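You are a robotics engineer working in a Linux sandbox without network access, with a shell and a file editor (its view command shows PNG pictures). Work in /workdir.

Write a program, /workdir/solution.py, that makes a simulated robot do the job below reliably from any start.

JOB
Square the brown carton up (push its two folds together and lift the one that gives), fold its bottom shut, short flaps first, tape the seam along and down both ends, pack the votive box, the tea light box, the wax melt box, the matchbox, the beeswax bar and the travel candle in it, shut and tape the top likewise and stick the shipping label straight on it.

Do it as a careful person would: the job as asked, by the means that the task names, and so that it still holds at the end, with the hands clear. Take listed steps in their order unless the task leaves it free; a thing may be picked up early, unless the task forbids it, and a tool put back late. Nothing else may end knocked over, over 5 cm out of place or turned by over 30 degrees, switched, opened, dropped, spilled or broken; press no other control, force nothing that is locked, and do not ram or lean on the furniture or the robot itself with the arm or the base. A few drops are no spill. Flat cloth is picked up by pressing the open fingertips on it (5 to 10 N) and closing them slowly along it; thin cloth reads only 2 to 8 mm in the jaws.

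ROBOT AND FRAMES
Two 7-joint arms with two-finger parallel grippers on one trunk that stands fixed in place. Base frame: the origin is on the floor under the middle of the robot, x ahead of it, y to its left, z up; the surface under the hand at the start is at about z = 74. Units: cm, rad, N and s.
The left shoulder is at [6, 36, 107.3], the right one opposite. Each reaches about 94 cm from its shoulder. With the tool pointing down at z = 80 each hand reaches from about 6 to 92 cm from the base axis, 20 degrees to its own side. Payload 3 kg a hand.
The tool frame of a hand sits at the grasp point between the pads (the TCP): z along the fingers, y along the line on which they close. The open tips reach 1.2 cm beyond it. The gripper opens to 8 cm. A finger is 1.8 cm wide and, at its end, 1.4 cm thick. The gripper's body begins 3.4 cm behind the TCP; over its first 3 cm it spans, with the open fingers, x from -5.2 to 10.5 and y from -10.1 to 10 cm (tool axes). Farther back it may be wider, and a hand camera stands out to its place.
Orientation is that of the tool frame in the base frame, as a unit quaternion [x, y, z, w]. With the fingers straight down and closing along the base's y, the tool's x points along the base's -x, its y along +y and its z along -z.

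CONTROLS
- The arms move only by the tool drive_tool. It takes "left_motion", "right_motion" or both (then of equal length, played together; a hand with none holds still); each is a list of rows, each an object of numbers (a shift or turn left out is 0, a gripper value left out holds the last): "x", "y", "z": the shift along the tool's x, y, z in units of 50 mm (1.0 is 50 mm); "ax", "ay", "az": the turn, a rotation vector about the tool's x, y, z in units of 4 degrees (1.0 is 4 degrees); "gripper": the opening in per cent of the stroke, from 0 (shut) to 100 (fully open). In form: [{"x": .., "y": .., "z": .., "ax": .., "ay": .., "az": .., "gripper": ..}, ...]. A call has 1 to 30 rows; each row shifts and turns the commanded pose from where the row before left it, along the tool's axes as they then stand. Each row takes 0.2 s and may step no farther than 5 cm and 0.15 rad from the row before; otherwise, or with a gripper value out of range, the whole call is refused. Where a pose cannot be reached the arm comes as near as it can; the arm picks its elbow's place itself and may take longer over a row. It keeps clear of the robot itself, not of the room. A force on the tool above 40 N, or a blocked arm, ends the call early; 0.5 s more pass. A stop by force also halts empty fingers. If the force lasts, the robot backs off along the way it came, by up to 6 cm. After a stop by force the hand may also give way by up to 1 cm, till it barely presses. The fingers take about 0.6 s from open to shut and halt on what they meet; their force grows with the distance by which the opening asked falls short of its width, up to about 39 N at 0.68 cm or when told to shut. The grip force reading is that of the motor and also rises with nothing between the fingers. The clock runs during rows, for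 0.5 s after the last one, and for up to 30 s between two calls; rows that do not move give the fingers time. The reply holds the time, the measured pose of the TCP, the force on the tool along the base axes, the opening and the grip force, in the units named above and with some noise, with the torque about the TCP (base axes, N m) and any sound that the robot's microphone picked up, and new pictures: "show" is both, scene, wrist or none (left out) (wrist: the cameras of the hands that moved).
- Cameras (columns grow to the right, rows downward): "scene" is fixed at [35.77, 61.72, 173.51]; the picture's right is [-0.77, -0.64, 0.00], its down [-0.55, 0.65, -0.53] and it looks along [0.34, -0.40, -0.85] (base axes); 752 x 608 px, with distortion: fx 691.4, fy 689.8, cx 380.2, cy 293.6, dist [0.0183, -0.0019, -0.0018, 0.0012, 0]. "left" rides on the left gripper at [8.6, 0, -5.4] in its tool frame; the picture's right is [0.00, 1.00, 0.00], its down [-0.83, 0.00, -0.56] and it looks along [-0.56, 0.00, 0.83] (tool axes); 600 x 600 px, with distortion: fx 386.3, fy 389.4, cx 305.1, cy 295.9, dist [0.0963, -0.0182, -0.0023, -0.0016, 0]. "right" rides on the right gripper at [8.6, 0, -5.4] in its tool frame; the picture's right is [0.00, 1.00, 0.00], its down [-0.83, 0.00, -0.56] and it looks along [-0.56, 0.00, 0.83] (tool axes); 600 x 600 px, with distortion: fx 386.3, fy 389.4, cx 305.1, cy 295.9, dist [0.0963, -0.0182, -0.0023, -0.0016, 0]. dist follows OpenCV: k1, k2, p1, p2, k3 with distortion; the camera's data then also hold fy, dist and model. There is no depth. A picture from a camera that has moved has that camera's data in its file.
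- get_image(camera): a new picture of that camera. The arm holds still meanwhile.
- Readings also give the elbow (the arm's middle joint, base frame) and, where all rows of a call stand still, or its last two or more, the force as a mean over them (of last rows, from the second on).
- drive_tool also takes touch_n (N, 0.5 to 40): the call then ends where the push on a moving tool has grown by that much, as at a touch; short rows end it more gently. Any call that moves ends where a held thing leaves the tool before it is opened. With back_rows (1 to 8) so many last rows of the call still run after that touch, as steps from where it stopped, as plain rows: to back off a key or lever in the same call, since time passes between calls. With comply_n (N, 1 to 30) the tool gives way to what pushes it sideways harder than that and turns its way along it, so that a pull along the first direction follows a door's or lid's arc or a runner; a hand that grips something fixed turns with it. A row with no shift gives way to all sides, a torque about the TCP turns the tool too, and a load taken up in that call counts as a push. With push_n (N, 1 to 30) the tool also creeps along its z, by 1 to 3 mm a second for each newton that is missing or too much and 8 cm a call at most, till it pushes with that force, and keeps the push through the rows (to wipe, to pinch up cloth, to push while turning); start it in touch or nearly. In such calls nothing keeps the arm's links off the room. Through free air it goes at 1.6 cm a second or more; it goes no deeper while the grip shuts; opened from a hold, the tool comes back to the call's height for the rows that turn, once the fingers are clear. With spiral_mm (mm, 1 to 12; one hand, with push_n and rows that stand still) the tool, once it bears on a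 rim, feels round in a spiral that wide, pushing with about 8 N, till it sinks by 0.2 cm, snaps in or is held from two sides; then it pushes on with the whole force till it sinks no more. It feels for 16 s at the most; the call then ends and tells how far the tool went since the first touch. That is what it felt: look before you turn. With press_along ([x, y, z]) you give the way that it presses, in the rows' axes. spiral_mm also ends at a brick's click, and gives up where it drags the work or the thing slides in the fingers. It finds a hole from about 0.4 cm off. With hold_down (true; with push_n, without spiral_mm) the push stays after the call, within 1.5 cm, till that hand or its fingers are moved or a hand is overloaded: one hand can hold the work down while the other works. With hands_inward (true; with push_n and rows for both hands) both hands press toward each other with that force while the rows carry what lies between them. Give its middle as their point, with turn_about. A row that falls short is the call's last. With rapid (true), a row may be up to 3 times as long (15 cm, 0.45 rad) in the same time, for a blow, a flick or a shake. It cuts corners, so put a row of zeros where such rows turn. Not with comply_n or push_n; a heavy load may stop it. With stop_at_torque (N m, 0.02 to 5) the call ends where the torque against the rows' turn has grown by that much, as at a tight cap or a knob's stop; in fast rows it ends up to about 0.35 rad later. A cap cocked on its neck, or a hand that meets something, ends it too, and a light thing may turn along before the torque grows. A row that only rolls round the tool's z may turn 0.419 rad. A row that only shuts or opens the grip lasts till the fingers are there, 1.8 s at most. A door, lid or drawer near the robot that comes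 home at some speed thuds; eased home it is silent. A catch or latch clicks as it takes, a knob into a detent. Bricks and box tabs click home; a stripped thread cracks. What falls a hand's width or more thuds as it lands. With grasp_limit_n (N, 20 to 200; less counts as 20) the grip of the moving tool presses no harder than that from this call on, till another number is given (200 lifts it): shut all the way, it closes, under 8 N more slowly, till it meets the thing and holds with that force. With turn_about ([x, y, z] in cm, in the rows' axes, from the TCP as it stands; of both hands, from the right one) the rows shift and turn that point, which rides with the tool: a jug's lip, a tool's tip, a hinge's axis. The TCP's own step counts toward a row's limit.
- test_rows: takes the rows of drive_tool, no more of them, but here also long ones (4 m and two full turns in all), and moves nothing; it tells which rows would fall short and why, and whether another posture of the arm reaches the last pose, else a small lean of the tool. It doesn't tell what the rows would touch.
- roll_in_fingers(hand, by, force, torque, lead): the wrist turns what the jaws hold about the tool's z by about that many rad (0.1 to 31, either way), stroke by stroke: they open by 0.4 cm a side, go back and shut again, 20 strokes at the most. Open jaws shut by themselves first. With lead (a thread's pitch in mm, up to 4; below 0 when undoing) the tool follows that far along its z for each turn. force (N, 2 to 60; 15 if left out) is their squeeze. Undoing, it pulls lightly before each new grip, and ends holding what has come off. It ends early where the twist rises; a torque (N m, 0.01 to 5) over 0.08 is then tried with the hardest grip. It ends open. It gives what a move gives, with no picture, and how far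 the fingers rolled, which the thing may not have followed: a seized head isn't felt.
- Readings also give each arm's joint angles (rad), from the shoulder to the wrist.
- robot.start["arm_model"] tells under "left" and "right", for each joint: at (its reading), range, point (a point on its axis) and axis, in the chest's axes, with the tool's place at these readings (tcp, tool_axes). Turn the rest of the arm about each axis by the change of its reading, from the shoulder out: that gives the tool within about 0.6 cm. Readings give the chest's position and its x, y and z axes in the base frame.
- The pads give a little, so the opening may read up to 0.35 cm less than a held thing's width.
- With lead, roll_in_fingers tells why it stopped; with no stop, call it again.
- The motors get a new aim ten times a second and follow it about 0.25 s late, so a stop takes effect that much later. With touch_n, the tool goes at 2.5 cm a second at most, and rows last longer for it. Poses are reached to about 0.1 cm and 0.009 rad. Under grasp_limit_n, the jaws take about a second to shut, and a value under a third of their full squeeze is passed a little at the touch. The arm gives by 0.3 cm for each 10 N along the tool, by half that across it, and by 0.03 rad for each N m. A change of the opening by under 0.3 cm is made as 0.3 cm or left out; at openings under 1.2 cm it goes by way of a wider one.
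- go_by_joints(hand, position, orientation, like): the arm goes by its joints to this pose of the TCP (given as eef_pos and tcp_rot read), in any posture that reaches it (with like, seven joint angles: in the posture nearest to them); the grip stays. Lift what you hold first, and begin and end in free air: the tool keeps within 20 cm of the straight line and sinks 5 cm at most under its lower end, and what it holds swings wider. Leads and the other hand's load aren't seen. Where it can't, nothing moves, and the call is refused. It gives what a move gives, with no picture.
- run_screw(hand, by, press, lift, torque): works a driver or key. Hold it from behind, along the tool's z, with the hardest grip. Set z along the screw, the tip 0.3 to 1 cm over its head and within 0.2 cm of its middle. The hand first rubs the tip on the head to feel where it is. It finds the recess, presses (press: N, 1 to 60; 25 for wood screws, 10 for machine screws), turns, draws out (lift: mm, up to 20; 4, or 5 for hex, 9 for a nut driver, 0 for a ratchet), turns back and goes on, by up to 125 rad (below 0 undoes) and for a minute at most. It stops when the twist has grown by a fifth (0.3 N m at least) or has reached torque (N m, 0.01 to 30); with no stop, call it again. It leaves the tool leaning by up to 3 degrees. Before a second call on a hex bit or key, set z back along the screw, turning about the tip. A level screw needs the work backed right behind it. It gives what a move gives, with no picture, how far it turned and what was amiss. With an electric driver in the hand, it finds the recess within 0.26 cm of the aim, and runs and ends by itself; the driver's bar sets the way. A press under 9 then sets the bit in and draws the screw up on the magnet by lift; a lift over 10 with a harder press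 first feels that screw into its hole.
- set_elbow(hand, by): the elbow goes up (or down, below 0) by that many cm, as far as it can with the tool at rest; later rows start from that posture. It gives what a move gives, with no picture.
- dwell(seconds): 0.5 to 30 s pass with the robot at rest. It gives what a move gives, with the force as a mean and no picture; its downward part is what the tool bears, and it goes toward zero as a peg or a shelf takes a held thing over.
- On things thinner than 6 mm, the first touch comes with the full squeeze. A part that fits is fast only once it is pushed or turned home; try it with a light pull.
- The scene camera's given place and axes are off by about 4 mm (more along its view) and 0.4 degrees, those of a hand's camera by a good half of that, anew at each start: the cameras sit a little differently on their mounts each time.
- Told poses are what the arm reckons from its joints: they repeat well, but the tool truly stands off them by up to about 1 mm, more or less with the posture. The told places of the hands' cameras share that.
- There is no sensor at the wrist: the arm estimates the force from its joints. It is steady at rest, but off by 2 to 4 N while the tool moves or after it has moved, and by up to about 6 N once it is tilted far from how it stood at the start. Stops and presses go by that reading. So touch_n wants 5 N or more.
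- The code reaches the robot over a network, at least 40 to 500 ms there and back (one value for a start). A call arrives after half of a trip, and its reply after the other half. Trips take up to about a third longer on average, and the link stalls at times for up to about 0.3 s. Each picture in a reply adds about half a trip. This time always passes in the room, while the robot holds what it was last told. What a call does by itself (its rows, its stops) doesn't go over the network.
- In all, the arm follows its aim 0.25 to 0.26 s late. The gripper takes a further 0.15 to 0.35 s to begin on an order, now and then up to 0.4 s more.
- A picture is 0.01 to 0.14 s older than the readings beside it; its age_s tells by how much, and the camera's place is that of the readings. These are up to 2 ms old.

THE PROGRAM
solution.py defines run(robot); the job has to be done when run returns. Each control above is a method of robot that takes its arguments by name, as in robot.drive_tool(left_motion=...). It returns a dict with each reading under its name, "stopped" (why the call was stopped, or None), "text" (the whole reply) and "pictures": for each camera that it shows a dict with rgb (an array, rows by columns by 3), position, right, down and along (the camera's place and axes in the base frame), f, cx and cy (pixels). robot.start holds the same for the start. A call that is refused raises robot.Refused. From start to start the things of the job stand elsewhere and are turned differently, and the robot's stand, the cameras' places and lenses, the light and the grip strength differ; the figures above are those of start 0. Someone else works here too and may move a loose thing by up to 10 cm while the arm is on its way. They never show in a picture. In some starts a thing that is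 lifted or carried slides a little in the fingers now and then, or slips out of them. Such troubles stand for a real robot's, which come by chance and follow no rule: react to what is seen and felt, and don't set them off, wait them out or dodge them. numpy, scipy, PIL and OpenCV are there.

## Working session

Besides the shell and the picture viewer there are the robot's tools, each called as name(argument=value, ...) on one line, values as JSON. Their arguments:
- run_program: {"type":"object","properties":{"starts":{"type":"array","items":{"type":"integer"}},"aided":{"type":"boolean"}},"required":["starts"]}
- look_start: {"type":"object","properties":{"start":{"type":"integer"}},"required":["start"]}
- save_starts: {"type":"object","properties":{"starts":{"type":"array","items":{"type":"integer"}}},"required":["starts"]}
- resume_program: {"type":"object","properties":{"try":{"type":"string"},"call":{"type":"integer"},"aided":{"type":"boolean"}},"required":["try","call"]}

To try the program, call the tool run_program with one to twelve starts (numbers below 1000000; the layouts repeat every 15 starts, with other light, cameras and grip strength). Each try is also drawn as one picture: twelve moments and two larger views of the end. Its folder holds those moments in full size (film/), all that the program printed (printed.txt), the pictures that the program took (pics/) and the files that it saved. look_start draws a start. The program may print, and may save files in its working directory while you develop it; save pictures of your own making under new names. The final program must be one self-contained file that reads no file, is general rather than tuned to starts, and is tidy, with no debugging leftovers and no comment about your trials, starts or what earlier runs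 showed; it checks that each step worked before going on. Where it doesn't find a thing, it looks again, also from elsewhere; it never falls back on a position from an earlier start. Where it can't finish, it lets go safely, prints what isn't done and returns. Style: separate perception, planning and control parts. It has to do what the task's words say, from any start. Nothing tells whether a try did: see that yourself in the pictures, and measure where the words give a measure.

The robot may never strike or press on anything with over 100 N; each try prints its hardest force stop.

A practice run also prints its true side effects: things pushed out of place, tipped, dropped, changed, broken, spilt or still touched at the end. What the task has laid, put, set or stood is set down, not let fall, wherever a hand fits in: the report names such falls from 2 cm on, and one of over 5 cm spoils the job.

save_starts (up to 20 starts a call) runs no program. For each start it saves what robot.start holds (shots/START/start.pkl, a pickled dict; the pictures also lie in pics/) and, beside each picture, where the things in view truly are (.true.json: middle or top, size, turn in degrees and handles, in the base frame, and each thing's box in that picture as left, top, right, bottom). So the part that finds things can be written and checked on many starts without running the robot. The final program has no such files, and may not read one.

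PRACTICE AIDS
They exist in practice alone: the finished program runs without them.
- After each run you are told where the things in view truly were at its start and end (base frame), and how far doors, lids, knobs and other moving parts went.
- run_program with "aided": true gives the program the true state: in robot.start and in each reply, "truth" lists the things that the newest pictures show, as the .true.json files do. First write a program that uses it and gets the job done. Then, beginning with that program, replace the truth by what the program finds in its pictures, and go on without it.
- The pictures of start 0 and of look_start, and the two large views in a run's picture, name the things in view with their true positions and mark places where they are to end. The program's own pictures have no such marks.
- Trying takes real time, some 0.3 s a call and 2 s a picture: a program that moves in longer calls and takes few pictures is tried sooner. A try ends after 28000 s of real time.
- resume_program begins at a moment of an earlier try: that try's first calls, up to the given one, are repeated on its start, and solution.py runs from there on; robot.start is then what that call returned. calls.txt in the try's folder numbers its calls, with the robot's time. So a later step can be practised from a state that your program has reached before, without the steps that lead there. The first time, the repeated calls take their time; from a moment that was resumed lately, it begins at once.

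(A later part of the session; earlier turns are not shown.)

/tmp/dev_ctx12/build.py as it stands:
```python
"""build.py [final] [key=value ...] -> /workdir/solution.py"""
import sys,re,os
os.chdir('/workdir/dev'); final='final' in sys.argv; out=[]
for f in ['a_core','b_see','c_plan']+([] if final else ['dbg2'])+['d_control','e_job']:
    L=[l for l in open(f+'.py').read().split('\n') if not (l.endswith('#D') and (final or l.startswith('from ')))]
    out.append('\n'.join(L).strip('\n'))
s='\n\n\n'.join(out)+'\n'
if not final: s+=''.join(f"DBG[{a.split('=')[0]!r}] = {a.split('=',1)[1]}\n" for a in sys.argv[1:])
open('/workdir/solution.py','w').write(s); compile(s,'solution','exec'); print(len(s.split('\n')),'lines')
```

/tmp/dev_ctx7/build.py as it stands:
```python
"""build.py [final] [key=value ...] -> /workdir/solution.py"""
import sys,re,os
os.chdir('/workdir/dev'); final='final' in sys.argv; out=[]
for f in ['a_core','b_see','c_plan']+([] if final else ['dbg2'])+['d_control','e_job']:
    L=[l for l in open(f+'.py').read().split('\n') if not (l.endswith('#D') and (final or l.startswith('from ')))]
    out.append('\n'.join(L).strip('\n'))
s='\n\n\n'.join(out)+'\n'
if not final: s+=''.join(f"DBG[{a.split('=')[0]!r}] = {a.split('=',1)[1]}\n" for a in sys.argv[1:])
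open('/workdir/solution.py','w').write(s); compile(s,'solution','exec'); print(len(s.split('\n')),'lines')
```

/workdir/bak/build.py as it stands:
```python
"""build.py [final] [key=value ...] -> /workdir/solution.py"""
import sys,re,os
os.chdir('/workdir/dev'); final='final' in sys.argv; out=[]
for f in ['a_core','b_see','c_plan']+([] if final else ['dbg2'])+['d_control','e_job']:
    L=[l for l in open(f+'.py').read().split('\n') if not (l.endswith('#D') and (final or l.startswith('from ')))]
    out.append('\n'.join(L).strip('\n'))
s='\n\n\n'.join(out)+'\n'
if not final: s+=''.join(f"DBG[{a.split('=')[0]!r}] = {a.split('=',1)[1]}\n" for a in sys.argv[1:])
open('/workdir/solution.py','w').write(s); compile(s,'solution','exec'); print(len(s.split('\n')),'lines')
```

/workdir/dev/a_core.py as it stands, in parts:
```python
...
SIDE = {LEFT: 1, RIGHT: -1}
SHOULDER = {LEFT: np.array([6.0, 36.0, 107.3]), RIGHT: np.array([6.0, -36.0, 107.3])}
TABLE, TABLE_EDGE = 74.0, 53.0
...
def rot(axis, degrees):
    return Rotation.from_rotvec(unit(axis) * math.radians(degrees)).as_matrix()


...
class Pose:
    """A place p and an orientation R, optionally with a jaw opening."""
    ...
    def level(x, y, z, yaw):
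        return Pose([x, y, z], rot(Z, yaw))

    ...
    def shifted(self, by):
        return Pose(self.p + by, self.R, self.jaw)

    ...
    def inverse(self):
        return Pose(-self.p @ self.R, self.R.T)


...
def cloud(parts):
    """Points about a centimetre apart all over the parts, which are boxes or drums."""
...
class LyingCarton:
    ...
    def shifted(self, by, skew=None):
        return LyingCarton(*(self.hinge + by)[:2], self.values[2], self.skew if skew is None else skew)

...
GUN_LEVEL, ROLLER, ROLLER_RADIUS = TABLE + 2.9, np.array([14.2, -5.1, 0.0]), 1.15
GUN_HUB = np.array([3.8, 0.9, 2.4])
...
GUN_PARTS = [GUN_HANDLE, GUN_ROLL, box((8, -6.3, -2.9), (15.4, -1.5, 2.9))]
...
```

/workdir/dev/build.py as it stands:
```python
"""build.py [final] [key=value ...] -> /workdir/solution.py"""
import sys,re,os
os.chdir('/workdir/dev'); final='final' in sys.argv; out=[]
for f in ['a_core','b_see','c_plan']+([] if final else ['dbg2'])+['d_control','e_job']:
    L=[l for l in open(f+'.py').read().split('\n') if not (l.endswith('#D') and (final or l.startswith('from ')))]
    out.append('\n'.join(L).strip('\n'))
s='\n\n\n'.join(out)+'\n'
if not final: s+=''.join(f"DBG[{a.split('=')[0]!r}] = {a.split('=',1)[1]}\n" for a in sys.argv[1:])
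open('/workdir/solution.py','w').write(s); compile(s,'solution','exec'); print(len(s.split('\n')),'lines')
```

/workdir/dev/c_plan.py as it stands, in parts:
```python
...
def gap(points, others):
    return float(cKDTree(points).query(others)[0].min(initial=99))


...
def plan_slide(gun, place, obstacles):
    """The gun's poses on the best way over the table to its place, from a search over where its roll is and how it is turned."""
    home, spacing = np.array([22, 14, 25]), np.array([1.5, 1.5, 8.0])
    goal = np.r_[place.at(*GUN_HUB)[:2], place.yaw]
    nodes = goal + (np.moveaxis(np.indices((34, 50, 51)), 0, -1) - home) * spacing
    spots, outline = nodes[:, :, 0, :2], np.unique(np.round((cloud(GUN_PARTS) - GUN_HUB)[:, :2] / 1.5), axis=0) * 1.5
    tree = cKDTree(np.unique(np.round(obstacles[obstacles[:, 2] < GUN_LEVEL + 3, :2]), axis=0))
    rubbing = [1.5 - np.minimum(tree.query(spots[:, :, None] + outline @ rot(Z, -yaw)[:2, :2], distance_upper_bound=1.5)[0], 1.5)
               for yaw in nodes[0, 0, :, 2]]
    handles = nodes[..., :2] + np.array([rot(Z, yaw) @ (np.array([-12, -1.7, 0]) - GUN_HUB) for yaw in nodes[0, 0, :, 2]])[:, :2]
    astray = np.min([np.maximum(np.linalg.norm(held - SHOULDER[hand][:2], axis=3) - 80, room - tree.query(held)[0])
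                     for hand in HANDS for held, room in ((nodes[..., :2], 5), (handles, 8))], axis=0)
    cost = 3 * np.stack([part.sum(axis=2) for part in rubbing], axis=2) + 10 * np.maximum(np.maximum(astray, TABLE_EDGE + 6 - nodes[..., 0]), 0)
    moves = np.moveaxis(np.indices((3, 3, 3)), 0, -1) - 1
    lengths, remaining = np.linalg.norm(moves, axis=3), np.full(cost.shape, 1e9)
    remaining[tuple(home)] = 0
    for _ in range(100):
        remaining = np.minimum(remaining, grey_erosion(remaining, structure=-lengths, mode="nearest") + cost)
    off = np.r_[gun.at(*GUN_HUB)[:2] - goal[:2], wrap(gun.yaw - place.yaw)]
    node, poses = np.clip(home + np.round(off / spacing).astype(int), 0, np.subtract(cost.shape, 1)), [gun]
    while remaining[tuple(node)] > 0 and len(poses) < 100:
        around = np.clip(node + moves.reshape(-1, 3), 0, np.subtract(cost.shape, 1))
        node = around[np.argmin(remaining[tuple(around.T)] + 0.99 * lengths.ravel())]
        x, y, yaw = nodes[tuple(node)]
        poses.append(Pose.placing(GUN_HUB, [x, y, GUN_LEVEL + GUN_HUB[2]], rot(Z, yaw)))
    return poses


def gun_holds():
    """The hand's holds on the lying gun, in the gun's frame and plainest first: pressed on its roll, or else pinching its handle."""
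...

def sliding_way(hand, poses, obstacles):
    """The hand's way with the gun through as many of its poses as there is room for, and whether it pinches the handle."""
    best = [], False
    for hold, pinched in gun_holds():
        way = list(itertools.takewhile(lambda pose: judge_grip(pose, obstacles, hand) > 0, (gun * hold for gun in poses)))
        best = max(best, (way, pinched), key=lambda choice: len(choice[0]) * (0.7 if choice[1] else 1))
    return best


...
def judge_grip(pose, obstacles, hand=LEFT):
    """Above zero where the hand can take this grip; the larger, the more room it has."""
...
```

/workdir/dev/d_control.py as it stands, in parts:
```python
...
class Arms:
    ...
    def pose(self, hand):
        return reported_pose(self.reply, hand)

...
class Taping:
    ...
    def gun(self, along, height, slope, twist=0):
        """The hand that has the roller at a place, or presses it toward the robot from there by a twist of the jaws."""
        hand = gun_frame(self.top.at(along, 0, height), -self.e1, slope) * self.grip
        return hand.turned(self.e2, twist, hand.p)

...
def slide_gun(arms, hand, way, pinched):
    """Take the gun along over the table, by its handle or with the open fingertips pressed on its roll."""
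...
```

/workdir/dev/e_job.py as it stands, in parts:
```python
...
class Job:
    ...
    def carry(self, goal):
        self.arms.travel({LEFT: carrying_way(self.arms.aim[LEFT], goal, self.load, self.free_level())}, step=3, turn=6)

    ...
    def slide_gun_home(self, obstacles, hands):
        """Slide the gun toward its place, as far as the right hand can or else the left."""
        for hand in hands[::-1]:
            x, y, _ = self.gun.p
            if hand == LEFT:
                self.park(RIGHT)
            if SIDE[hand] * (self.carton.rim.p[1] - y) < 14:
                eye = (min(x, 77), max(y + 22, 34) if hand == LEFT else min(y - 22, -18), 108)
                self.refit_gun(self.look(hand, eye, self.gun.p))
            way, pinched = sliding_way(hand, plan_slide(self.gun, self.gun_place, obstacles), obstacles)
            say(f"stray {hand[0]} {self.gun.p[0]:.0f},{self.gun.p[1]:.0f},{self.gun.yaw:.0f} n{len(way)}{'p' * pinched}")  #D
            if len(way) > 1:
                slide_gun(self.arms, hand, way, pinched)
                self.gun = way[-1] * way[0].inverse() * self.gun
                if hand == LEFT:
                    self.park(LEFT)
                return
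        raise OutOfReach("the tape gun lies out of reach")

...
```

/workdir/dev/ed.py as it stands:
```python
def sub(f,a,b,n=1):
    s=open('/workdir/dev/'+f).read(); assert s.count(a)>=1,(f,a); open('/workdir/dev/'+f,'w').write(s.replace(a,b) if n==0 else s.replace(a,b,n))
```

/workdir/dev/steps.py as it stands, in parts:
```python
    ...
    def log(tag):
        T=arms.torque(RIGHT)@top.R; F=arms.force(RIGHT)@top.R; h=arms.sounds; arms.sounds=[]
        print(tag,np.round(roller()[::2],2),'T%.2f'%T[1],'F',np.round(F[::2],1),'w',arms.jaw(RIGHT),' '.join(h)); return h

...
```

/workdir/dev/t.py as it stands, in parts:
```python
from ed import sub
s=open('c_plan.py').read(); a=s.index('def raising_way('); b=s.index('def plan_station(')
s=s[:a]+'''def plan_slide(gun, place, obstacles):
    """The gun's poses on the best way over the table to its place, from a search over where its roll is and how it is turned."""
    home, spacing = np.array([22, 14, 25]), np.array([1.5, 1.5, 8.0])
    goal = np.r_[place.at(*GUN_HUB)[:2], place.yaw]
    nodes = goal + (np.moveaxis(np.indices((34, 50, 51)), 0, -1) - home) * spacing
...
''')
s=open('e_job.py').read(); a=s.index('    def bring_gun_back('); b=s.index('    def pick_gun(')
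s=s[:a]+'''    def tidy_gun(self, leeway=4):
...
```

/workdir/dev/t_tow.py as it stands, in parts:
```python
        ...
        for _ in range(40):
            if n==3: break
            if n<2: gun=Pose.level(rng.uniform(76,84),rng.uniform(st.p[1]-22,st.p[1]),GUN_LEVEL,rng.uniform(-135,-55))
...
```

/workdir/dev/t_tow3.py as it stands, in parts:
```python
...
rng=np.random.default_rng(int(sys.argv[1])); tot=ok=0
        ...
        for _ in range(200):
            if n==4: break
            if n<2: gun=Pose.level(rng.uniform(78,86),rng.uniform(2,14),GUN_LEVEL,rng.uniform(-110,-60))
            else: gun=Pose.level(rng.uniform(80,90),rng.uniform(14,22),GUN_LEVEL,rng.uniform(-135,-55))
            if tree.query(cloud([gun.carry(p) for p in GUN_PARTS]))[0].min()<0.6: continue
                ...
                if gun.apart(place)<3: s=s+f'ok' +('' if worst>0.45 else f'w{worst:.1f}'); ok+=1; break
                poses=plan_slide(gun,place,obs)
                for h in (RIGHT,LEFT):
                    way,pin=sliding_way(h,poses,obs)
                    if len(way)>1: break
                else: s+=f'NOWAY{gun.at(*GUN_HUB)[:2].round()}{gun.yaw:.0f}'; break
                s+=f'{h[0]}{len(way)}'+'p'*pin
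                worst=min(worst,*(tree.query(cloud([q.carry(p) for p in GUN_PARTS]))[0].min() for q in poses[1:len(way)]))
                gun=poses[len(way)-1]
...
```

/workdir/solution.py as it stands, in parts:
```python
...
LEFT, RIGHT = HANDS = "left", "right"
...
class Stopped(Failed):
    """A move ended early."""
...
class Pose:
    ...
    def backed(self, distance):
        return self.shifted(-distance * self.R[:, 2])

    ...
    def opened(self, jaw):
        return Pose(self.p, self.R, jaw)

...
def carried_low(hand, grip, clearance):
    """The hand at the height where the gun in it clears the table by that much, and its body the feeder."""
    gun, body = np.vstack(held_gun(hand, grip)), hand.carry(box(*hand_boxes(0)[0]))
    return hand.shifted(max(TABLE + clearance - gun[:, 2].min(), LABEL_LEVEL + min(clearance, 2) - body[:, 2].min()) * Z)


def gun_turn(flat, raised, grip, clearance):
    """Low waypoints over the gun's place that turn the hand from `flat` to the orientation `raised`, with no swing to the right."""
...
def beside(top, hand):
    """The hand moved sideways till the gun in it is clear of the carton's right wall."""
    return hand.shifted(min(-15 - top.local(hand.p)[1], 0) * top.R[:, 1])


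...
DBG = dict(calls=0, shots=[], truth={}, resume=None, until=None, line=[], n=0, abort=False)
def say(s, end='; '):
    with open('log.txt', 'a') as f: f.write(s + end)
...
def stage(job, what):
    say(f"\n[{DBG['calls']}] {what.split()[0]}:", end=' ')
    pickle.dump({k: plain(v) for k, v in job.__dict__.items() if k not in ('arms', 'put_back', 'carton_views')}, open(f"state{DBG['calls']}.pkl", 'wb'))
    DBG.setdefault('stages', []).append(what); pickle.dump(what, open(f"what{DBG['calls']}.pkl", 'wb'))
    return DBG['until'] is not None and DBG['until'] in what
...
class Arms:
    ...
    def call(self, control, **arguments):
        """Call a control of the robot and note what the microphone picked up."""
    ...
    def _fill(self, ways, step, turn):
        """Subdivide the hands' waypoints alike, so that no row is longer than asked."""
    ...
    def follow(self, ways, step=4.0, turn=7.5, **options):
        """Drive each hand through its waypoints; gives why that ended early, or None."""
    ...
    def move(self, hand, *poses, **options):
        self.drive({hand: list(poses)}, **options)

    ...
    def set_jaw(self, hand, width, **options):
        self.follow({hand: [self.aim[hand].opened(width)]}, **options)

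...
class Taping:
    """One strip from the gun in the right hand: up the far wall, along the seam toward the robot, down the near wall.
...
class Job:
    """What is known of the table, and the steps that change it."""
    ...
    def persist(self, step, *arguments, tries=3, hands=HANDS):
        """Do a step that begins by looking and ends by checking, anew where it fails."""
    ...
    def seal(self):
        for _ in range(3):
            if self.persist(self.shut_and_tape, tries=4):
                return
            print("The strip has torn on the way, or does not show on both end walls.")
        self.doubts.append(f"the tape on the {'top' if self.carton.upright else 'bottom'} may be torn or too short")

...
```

View /workdir/dev/m.png

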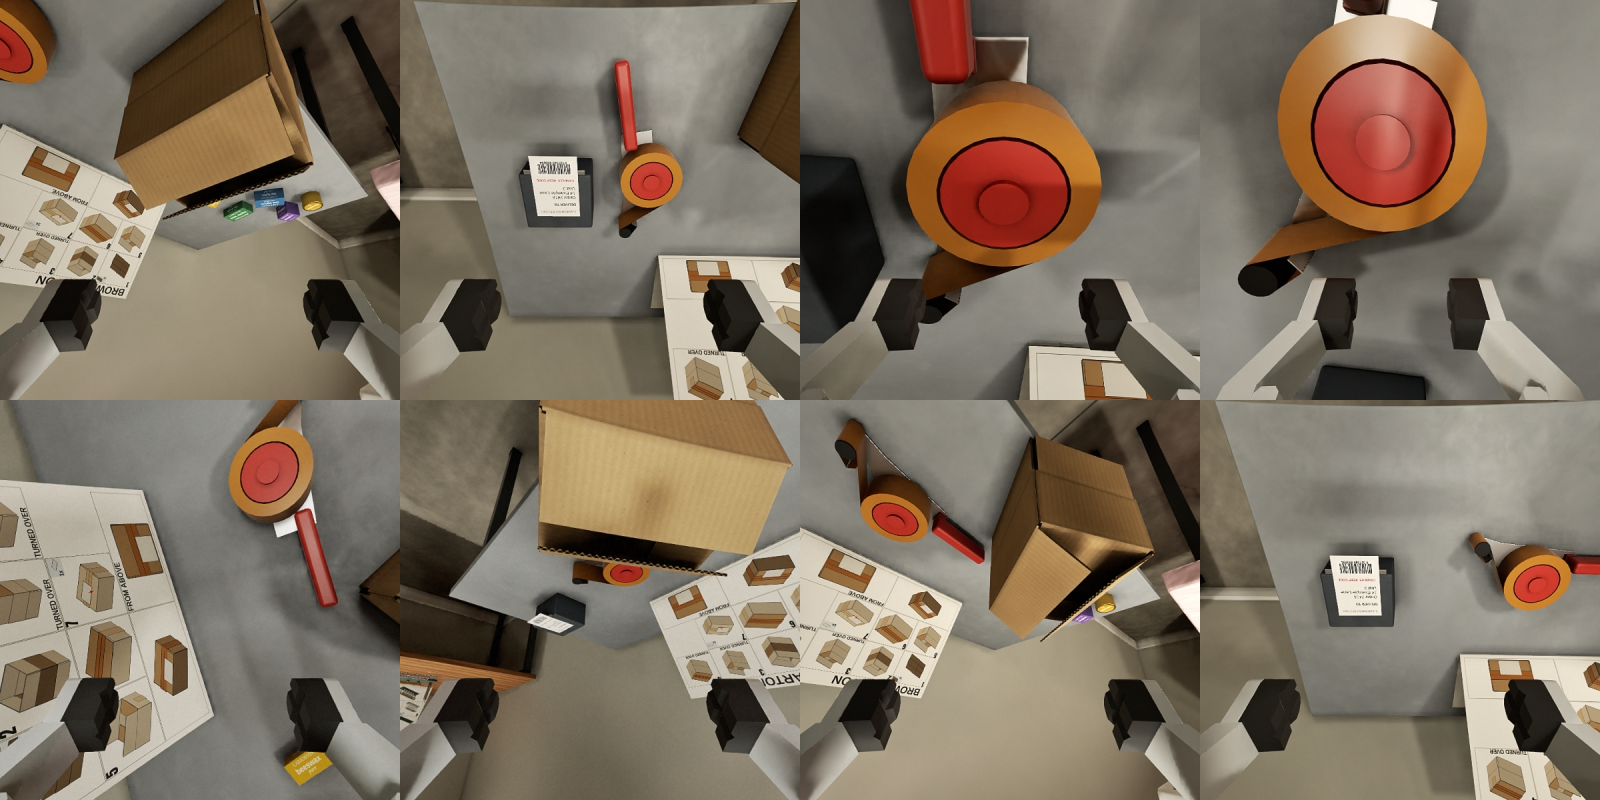

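```bash
cd /workdir/runs; cat > /workdir/dev/t_.py <<'EOF'
import glob,re
for d in sorted(glob.glob('/workdir/runs/0[789]*')+glob.glob('/workdir/runs/100*')):
    try: s=open(d+'/log.txt').read()
    except: continue
    for m in re.finditer(r'!(\d+) ([a-z_<]+): stopped in row (\d+) \(right hand\): the held thing left',s):
        if m.group(2).startswith(('rise','let_go','jump','set_jaw')): continue
        rest=s[m.end():m.end()+1500]
        R=re.search(r'R\[([^\]]*)\]',rest); st=re.search(r'stray [rl ]*(-?\d+,-?\d+,-?\d+ n\d+)',rest)
        end=open(d+'/printed.txt').read().strip().split('\n')[-1][:40]
        print(d[14:],m.group(1),m.group(2)[:30],'row',m.group(3),R and R.group(1),st and st.group(1),'|',end)
EOF
python /workdir/dev/t_.py; ls -d 0[789]* 100* | wc -l; cat 097_start73/printed.txt | head -5
```

```text
071_start23 219 approach<bring_gun row 14 79.9,-0.7,98.3 None | Stopped: right hand out of reach, approa
089_start16 423 approach<bring_gun row 29 72.9,-10.7,92.2 None | The carton is packed, taped and labelled
089_start29 724 approach<bring_gun row 10 71.5,-26.6,85.3 None | Stopped: right hand out of reach, approa
089_start29 778 approach<bring_gun row 12 72.2,-25.0,87.4 None | Stopped: right hand out of reach, approa
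091_start38 530 approach<bring_gun row 8 79.8,-5.9,93.0 None | Stopped: the tape gun cannot be found. N
091_start38 546 tow_gun<bring_gun_back row 8 69.7,-19.2,79.5 None | Stopped: the tape gun cannot be found. N
091_start38 602 tow_gun<bring_gun_back row 11 68.2,-23.7,79.5 None | Stopped: the tape gun cannot be found. N
091_start38 614 tow_gun<bring_gun_back row 11 63.4,-25.1,79.4 None | Stopped: the tape gun cannot be found. N
091_start38 626 tow_gun<bring_gun_back row 11 58.0,-27.0,79.6 None | Stopped: the tape gun cannot be found. N
091_start38 650 carry_gun row 24 69.9,-27.5,87.1 None | Stopped: the tape gun cannot be found. N
092_start38 72 tow_gun<bring_gun_back row 21 76.7,-14.9,92.6 None | <run_path>.Failed: the gun has turned in
092_start38 84 tow_gun<bring_gun_back row 9 76.7,-14.9,92.6 None | <run_path>.Failed: the gun has turned in
092_start38 98 return_gun<bring_gun_back row 4 76.7,-14.9,92.6 None | <run_path>.Failed: the gun has turned in
094_start38 128 approach<start_tape row 27 73.0,-20.1,92.7 73,-16,-52 n10 | Could not put it back: the gun has slipp
094_start38 186 return_gun<put_gun_back row 18 74.3,-30.0,87.4 None | Could not put it back: the gun has slipp
095_start47 541 return_gun<put_gun_back row 5 72.6,-20.3,92.1 84,-11,-33 n10 | Stopped: the tape tore on the way. Not d
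095_start49 471 approach<start_tape row 16 79.9,4.8,97.9 None | Stopped: the tape gun cannot be found. N
096_start63 550 return_gun<put_gun_back row 8 73.3,-28.8,92.4 85,-18,-44 n9 | The carton is packed, taped and labelled
098_start80 165 approach<start_tape row 13 81.0,5.2,105.8 90,17,-125 n0 | Stopped: the tape gun lies out of reach.
098_start87 628 approach<start_tape row 25 73.0,-21.8,92.6 74,-18,-70 n11 | The carton is packed, taped and labelled
099_start3 183 return_gun<put_gun_back row 26 73.1,-28.7,97.2 92,-26,-10 n9 | Could not put it back: the gun has slipp
099_start5 145 approach<start_tape row 5 70.8,-21.0,81.4 None | Could not put it back: the gun has slipp
112
Trying again: stopped in row 4 (left hand): the held thing left the tool; the commanded pose is now the measured one
Trying again: stopped in row 6 (right hand): the held thing left the tool; the commanded pose is now the measured one
Could not put it back: the gun has slipped out of the fingers
Trying again: the tape gun lies out of reach
Trying again: the tape gun lies out of reach
```

```bash
cd /workdir/dev; cat > p_.py <<'EOF'
from ed import sub
sub('c_plan.py', '''    rubbing = [1.5 - np.minimum(tree.query(spots[:, :, None] + outline @ rot(Z, -yaw)[:2, :2], distance_upper_bound=1.5)[0], 1.5)
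               for yaw in nodes[0, 0, :, 2]]
    handles = nodes[..., :2] + np.array([rot(Z, yaw) @ (np.array([-12, -1.7, 0]) - GUN_HUB) for yaw in nodes[0, 0, :, 2]])[:, :2]
    astray = np.min([np.maximum(np.linalg.norm(held - SHOULDER[hand][:2], axis=3) - 80, room - tree.query(held)[0])
                     for hand in HANDS for held, room in ((nodes[..., :2], 5), (handles, 8))], axis=0)
    cost = 3 * np.stack([part.sum(axis=2) for part in rubbing], axis=2) + 10 * np.maximum(np.maximum(astray, TABLE_EDGE + 6 - nodes[..., 0]), 0)
''', '''    turns = [rot(Z, -yaw)[:2, :2] for yaw in nodes[0, 0, :, 2]]
    rubbing = [np.exp(-tree.query(spots[:, :, None] + outline @ turn, distance_upper_bound=5)[0] / 1.1).sum(axis=2) for turn in turns]
    hubs, handles = nodes[..., :2], nodes[..., :2] + np.array([-15.8, -2.6]) @ turns
    beyond = np.min([np.maximum(np.linalg.norm(held - SHOULDER[hand][:2], axis=3) - 80, room - tree.query(held)[0])
                     for hand in HANDS for held, room in ((hubs, 5), (handles, 8))], axis=0)
    cost = 6 * np.stack(rubbing, axis=2) + 10 * np.maximum(np.maximum(beyond, TABLE_EDGE + 6 - hubs[..., 0]), 0)
''')
sub('c_plan.py', '''def sliding_way(hand, poses, obstacles):
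    """The hand's way with the gun through as many of its poses as there is room for, and whether it pinches the handle."""
    best = [], False
    for hold, pinched in gun_holds():
        way = list(itertools.takewhile(lambda pose: judge_grip(pose, obstacles, hand) > 0, (gun * hold for gun in poses)))
        best = max(best, (way, pinched), key=lambda choice: len(choice[0]) * (0.7 if choice[1] else 1))
    return best
''', '''def sliding_way(hand, gun, place, obstacles):
    """The hand's way with the gun as far toward its place as it gets, or else to the hand's own side; and whether it pinches."""
    aside = itertools.takewhile(lambda pose: gap(obstacles, pose.carry(cloud(GUN_PARTS))) > 0.5,
                                (gun.shifted(k * (SIDE[hand] * Y - 0.3 * X)) for k in range(1, 7)))
    for route in (plan_slide(gun, place, obstacles), [gun, *aside]):
        ways = [(list(itertools.takewhile(lambda pose: judge_grip(pose, obstacles, hand) > 0, (pose * hold for pose in route))), pinched)
                for hold, pinched in gun_holds()]
        way, pinched = max(ways, key=lambda choice: (len(choice[0]) - 1) * (0.7 if choice[1] else 1))
        if len(way) > 1:
            return way, pinched
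    return [], False
''')
sub('e_job.py', '''sliding_way(hand, plan_slide(self.gun, self.gun_place, obstacles), obstacles)''','''sliding_way(hand, self.gun, self.gun_place, obstacles)''')
sub('e_job.py', '''            if len(way) > 1:
                slide_gun(''','''            if way:
                slide_gun(''')
sub('t_tow3.py','''                poses=plan_slide(gun,place,obs)
''','')
sub('t_tow3.py','''sliding_way(h,poses,obs)''','''sliding_way(h,gun,place,obs)''')
sub('t_tow3.py','''                s+=f'{h[0]}{len(way)}'+'p'*pin
''','''                s+=f'{h[0]}{len(way)}'+'p'*pin; poses=[w*way[0].inverse()*gun for w in way]
''')
sub('t_tow3.py','''if n==4: break''','''if n==3: break''')
sub('t_tow3.py','''if n<2: gun=Pose.level(rng.uniform(78,86),rng.uniform(2,14),GUN_LEVEL,rng.uniform(-110,-60))''','''if n<2: gun=Pose.level(rng.uniform(76,88),rng.uniform(-14,10),GUN_LEVEL,rng.uniform(-120,-40))''')
sub('t_tow3.py','''rng.uniform(80,90),rng.uniform(14,22)''','''rng.uniform(84,91),rng.uniform(10,22)''')
EOF
python p_.py; (./rp t_tow3.py 0 > tow0.txt 2>&1 &) ; timeout 570 ./rp t_tow3.py 1 > tow1.txt 2>&1; cat tow0.txt tow1.txt
```

```text
0 False (84,-8,-117)r27ok (83,4,-77)NOWAY[85.  0.]-77 (90,10,-77)l7pr25r9ok
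0 True (80,-4,-118)r29r2ok (88,2,-68)r2r3r23r11ok (89,15,-124)l5l7pr25r9okw0.3
2 False (85,-1,-95)r31r7ok (80,-0,-94)r34r4ok (88,14,-104)l8pr25r15ok
2 True (87,-9,-70)r38ok (80,-10,-84)r35ok (88,14,-81)l9pr27r12ok
11 12
1 False (87,-7,-86)r39ok (86,-4,-76)r40ok (84,19,-92)l12pl7pl5pl7pl5pl7pl5pFAIL 70s
1 True (81,-11,-88)r37ok (88,3,-77)NOWAY[89. -0.]-77 (86,12,-57)l9pr28r13ok
3 False (85,-9,-56)r17ok (86,7,-82)l6pr12r12ok (86,10,-83)l8pr12r12ok
3 True (85,6,-97)l4pr13r12ok (88,-10,-81)r16ok (90,15,-88)l10pr13r12ok
10 12
```

```bash
cd /workdir/dev; cat > x_drop3.py <<'EOF'
real_approach=Taping.approach
def run(robot):
    rng=np.random.default_rng(int(abs(robot.start['left_eef_pos'][0]*1000+robot.start['right_eef_pos'][1]*77)))
    job=Job(robot); left=[0]
    def approach(self):
        if left[0]<=0: return real_approach(self)
        left[0]-=1
        arms, start = self.arms, self.gun(*self.START)
        low = carried_low(Pose(start.p - 4 * self.e2, rot(self.e1, -40) @ start.R), self.grip, 1.0)
        leaning = Pose(start.p - 4 * self.e2 - 5 * Z, low.R)
        arms.move(RIGHT, *gun_turn(arms.aim[RIGHT], low.R, self.grip, 0.3), step=2.5, turn=5)
        rows=arms._fill({RIGHT:[beside(self.top, low), low, leaning, start]},3.5,7.5)[RIGHT]
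        k=int(rng.integers(max(len(rows)-12,1),len(rows)-3))
        say(f"\nDROP {k}/{len(rows)} {rows[k].p.round()}")
        arms.follow({RIGHT:rows[:k-2]+[p.opened(3.4) for p in rows[k-2:k+1]]},step=4.5,turn=8)
        arms.call('dwell',seconds=1.5); arms.move(RIGHT,arms.aim[RIGHT].backed(4)); arms.set_jaw(RIGHT,0)
        raise Stopped('forced drop')
    real_find=Job.find_gun; 
    def find_gun(self,hands=HANDS):
        try: real_find(self,hands)
        except Failed:
            T=[s.get('red tape gun') for s in DBG['shots']]; say('LOST '+str([(np.round(t['centre'],1),t['yaw']) for t in T if t][:1]))
            if LEFT in hands: raise SystemExit
            raise
    Job.find_gun=find_gun; Taping.approach=approach
    real_tidy=Job.tidy_gun; budget=[14]
    def tidy(self,*a):
        budget[0]-=1
        if budget[0]<0: raise SystemExit
        try: real_tidy(self,*a)
        except OutOfReach:
            if len(a)<2: raise SystemExit
            raise
    Job.tidy_gun=tidy
    try:
        for s in (job.survey,job.square,job.stand): job.persist(s)
        left[0]=2; stage(job,'shut and tape the bottom'); job.seal(); job.persist(job.tidy_gun); job.persist(job.turn_upright)
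        left[0]=2; stage(job,'shut and tape the top'); job.seal()
    except SystemExit: say('EXIT')
    except Failed as why: say('F '+str(why)[:60])
EOF
python build.py; cat x_drop3.py >> ../solution.py
```

```text
2402 lines
```

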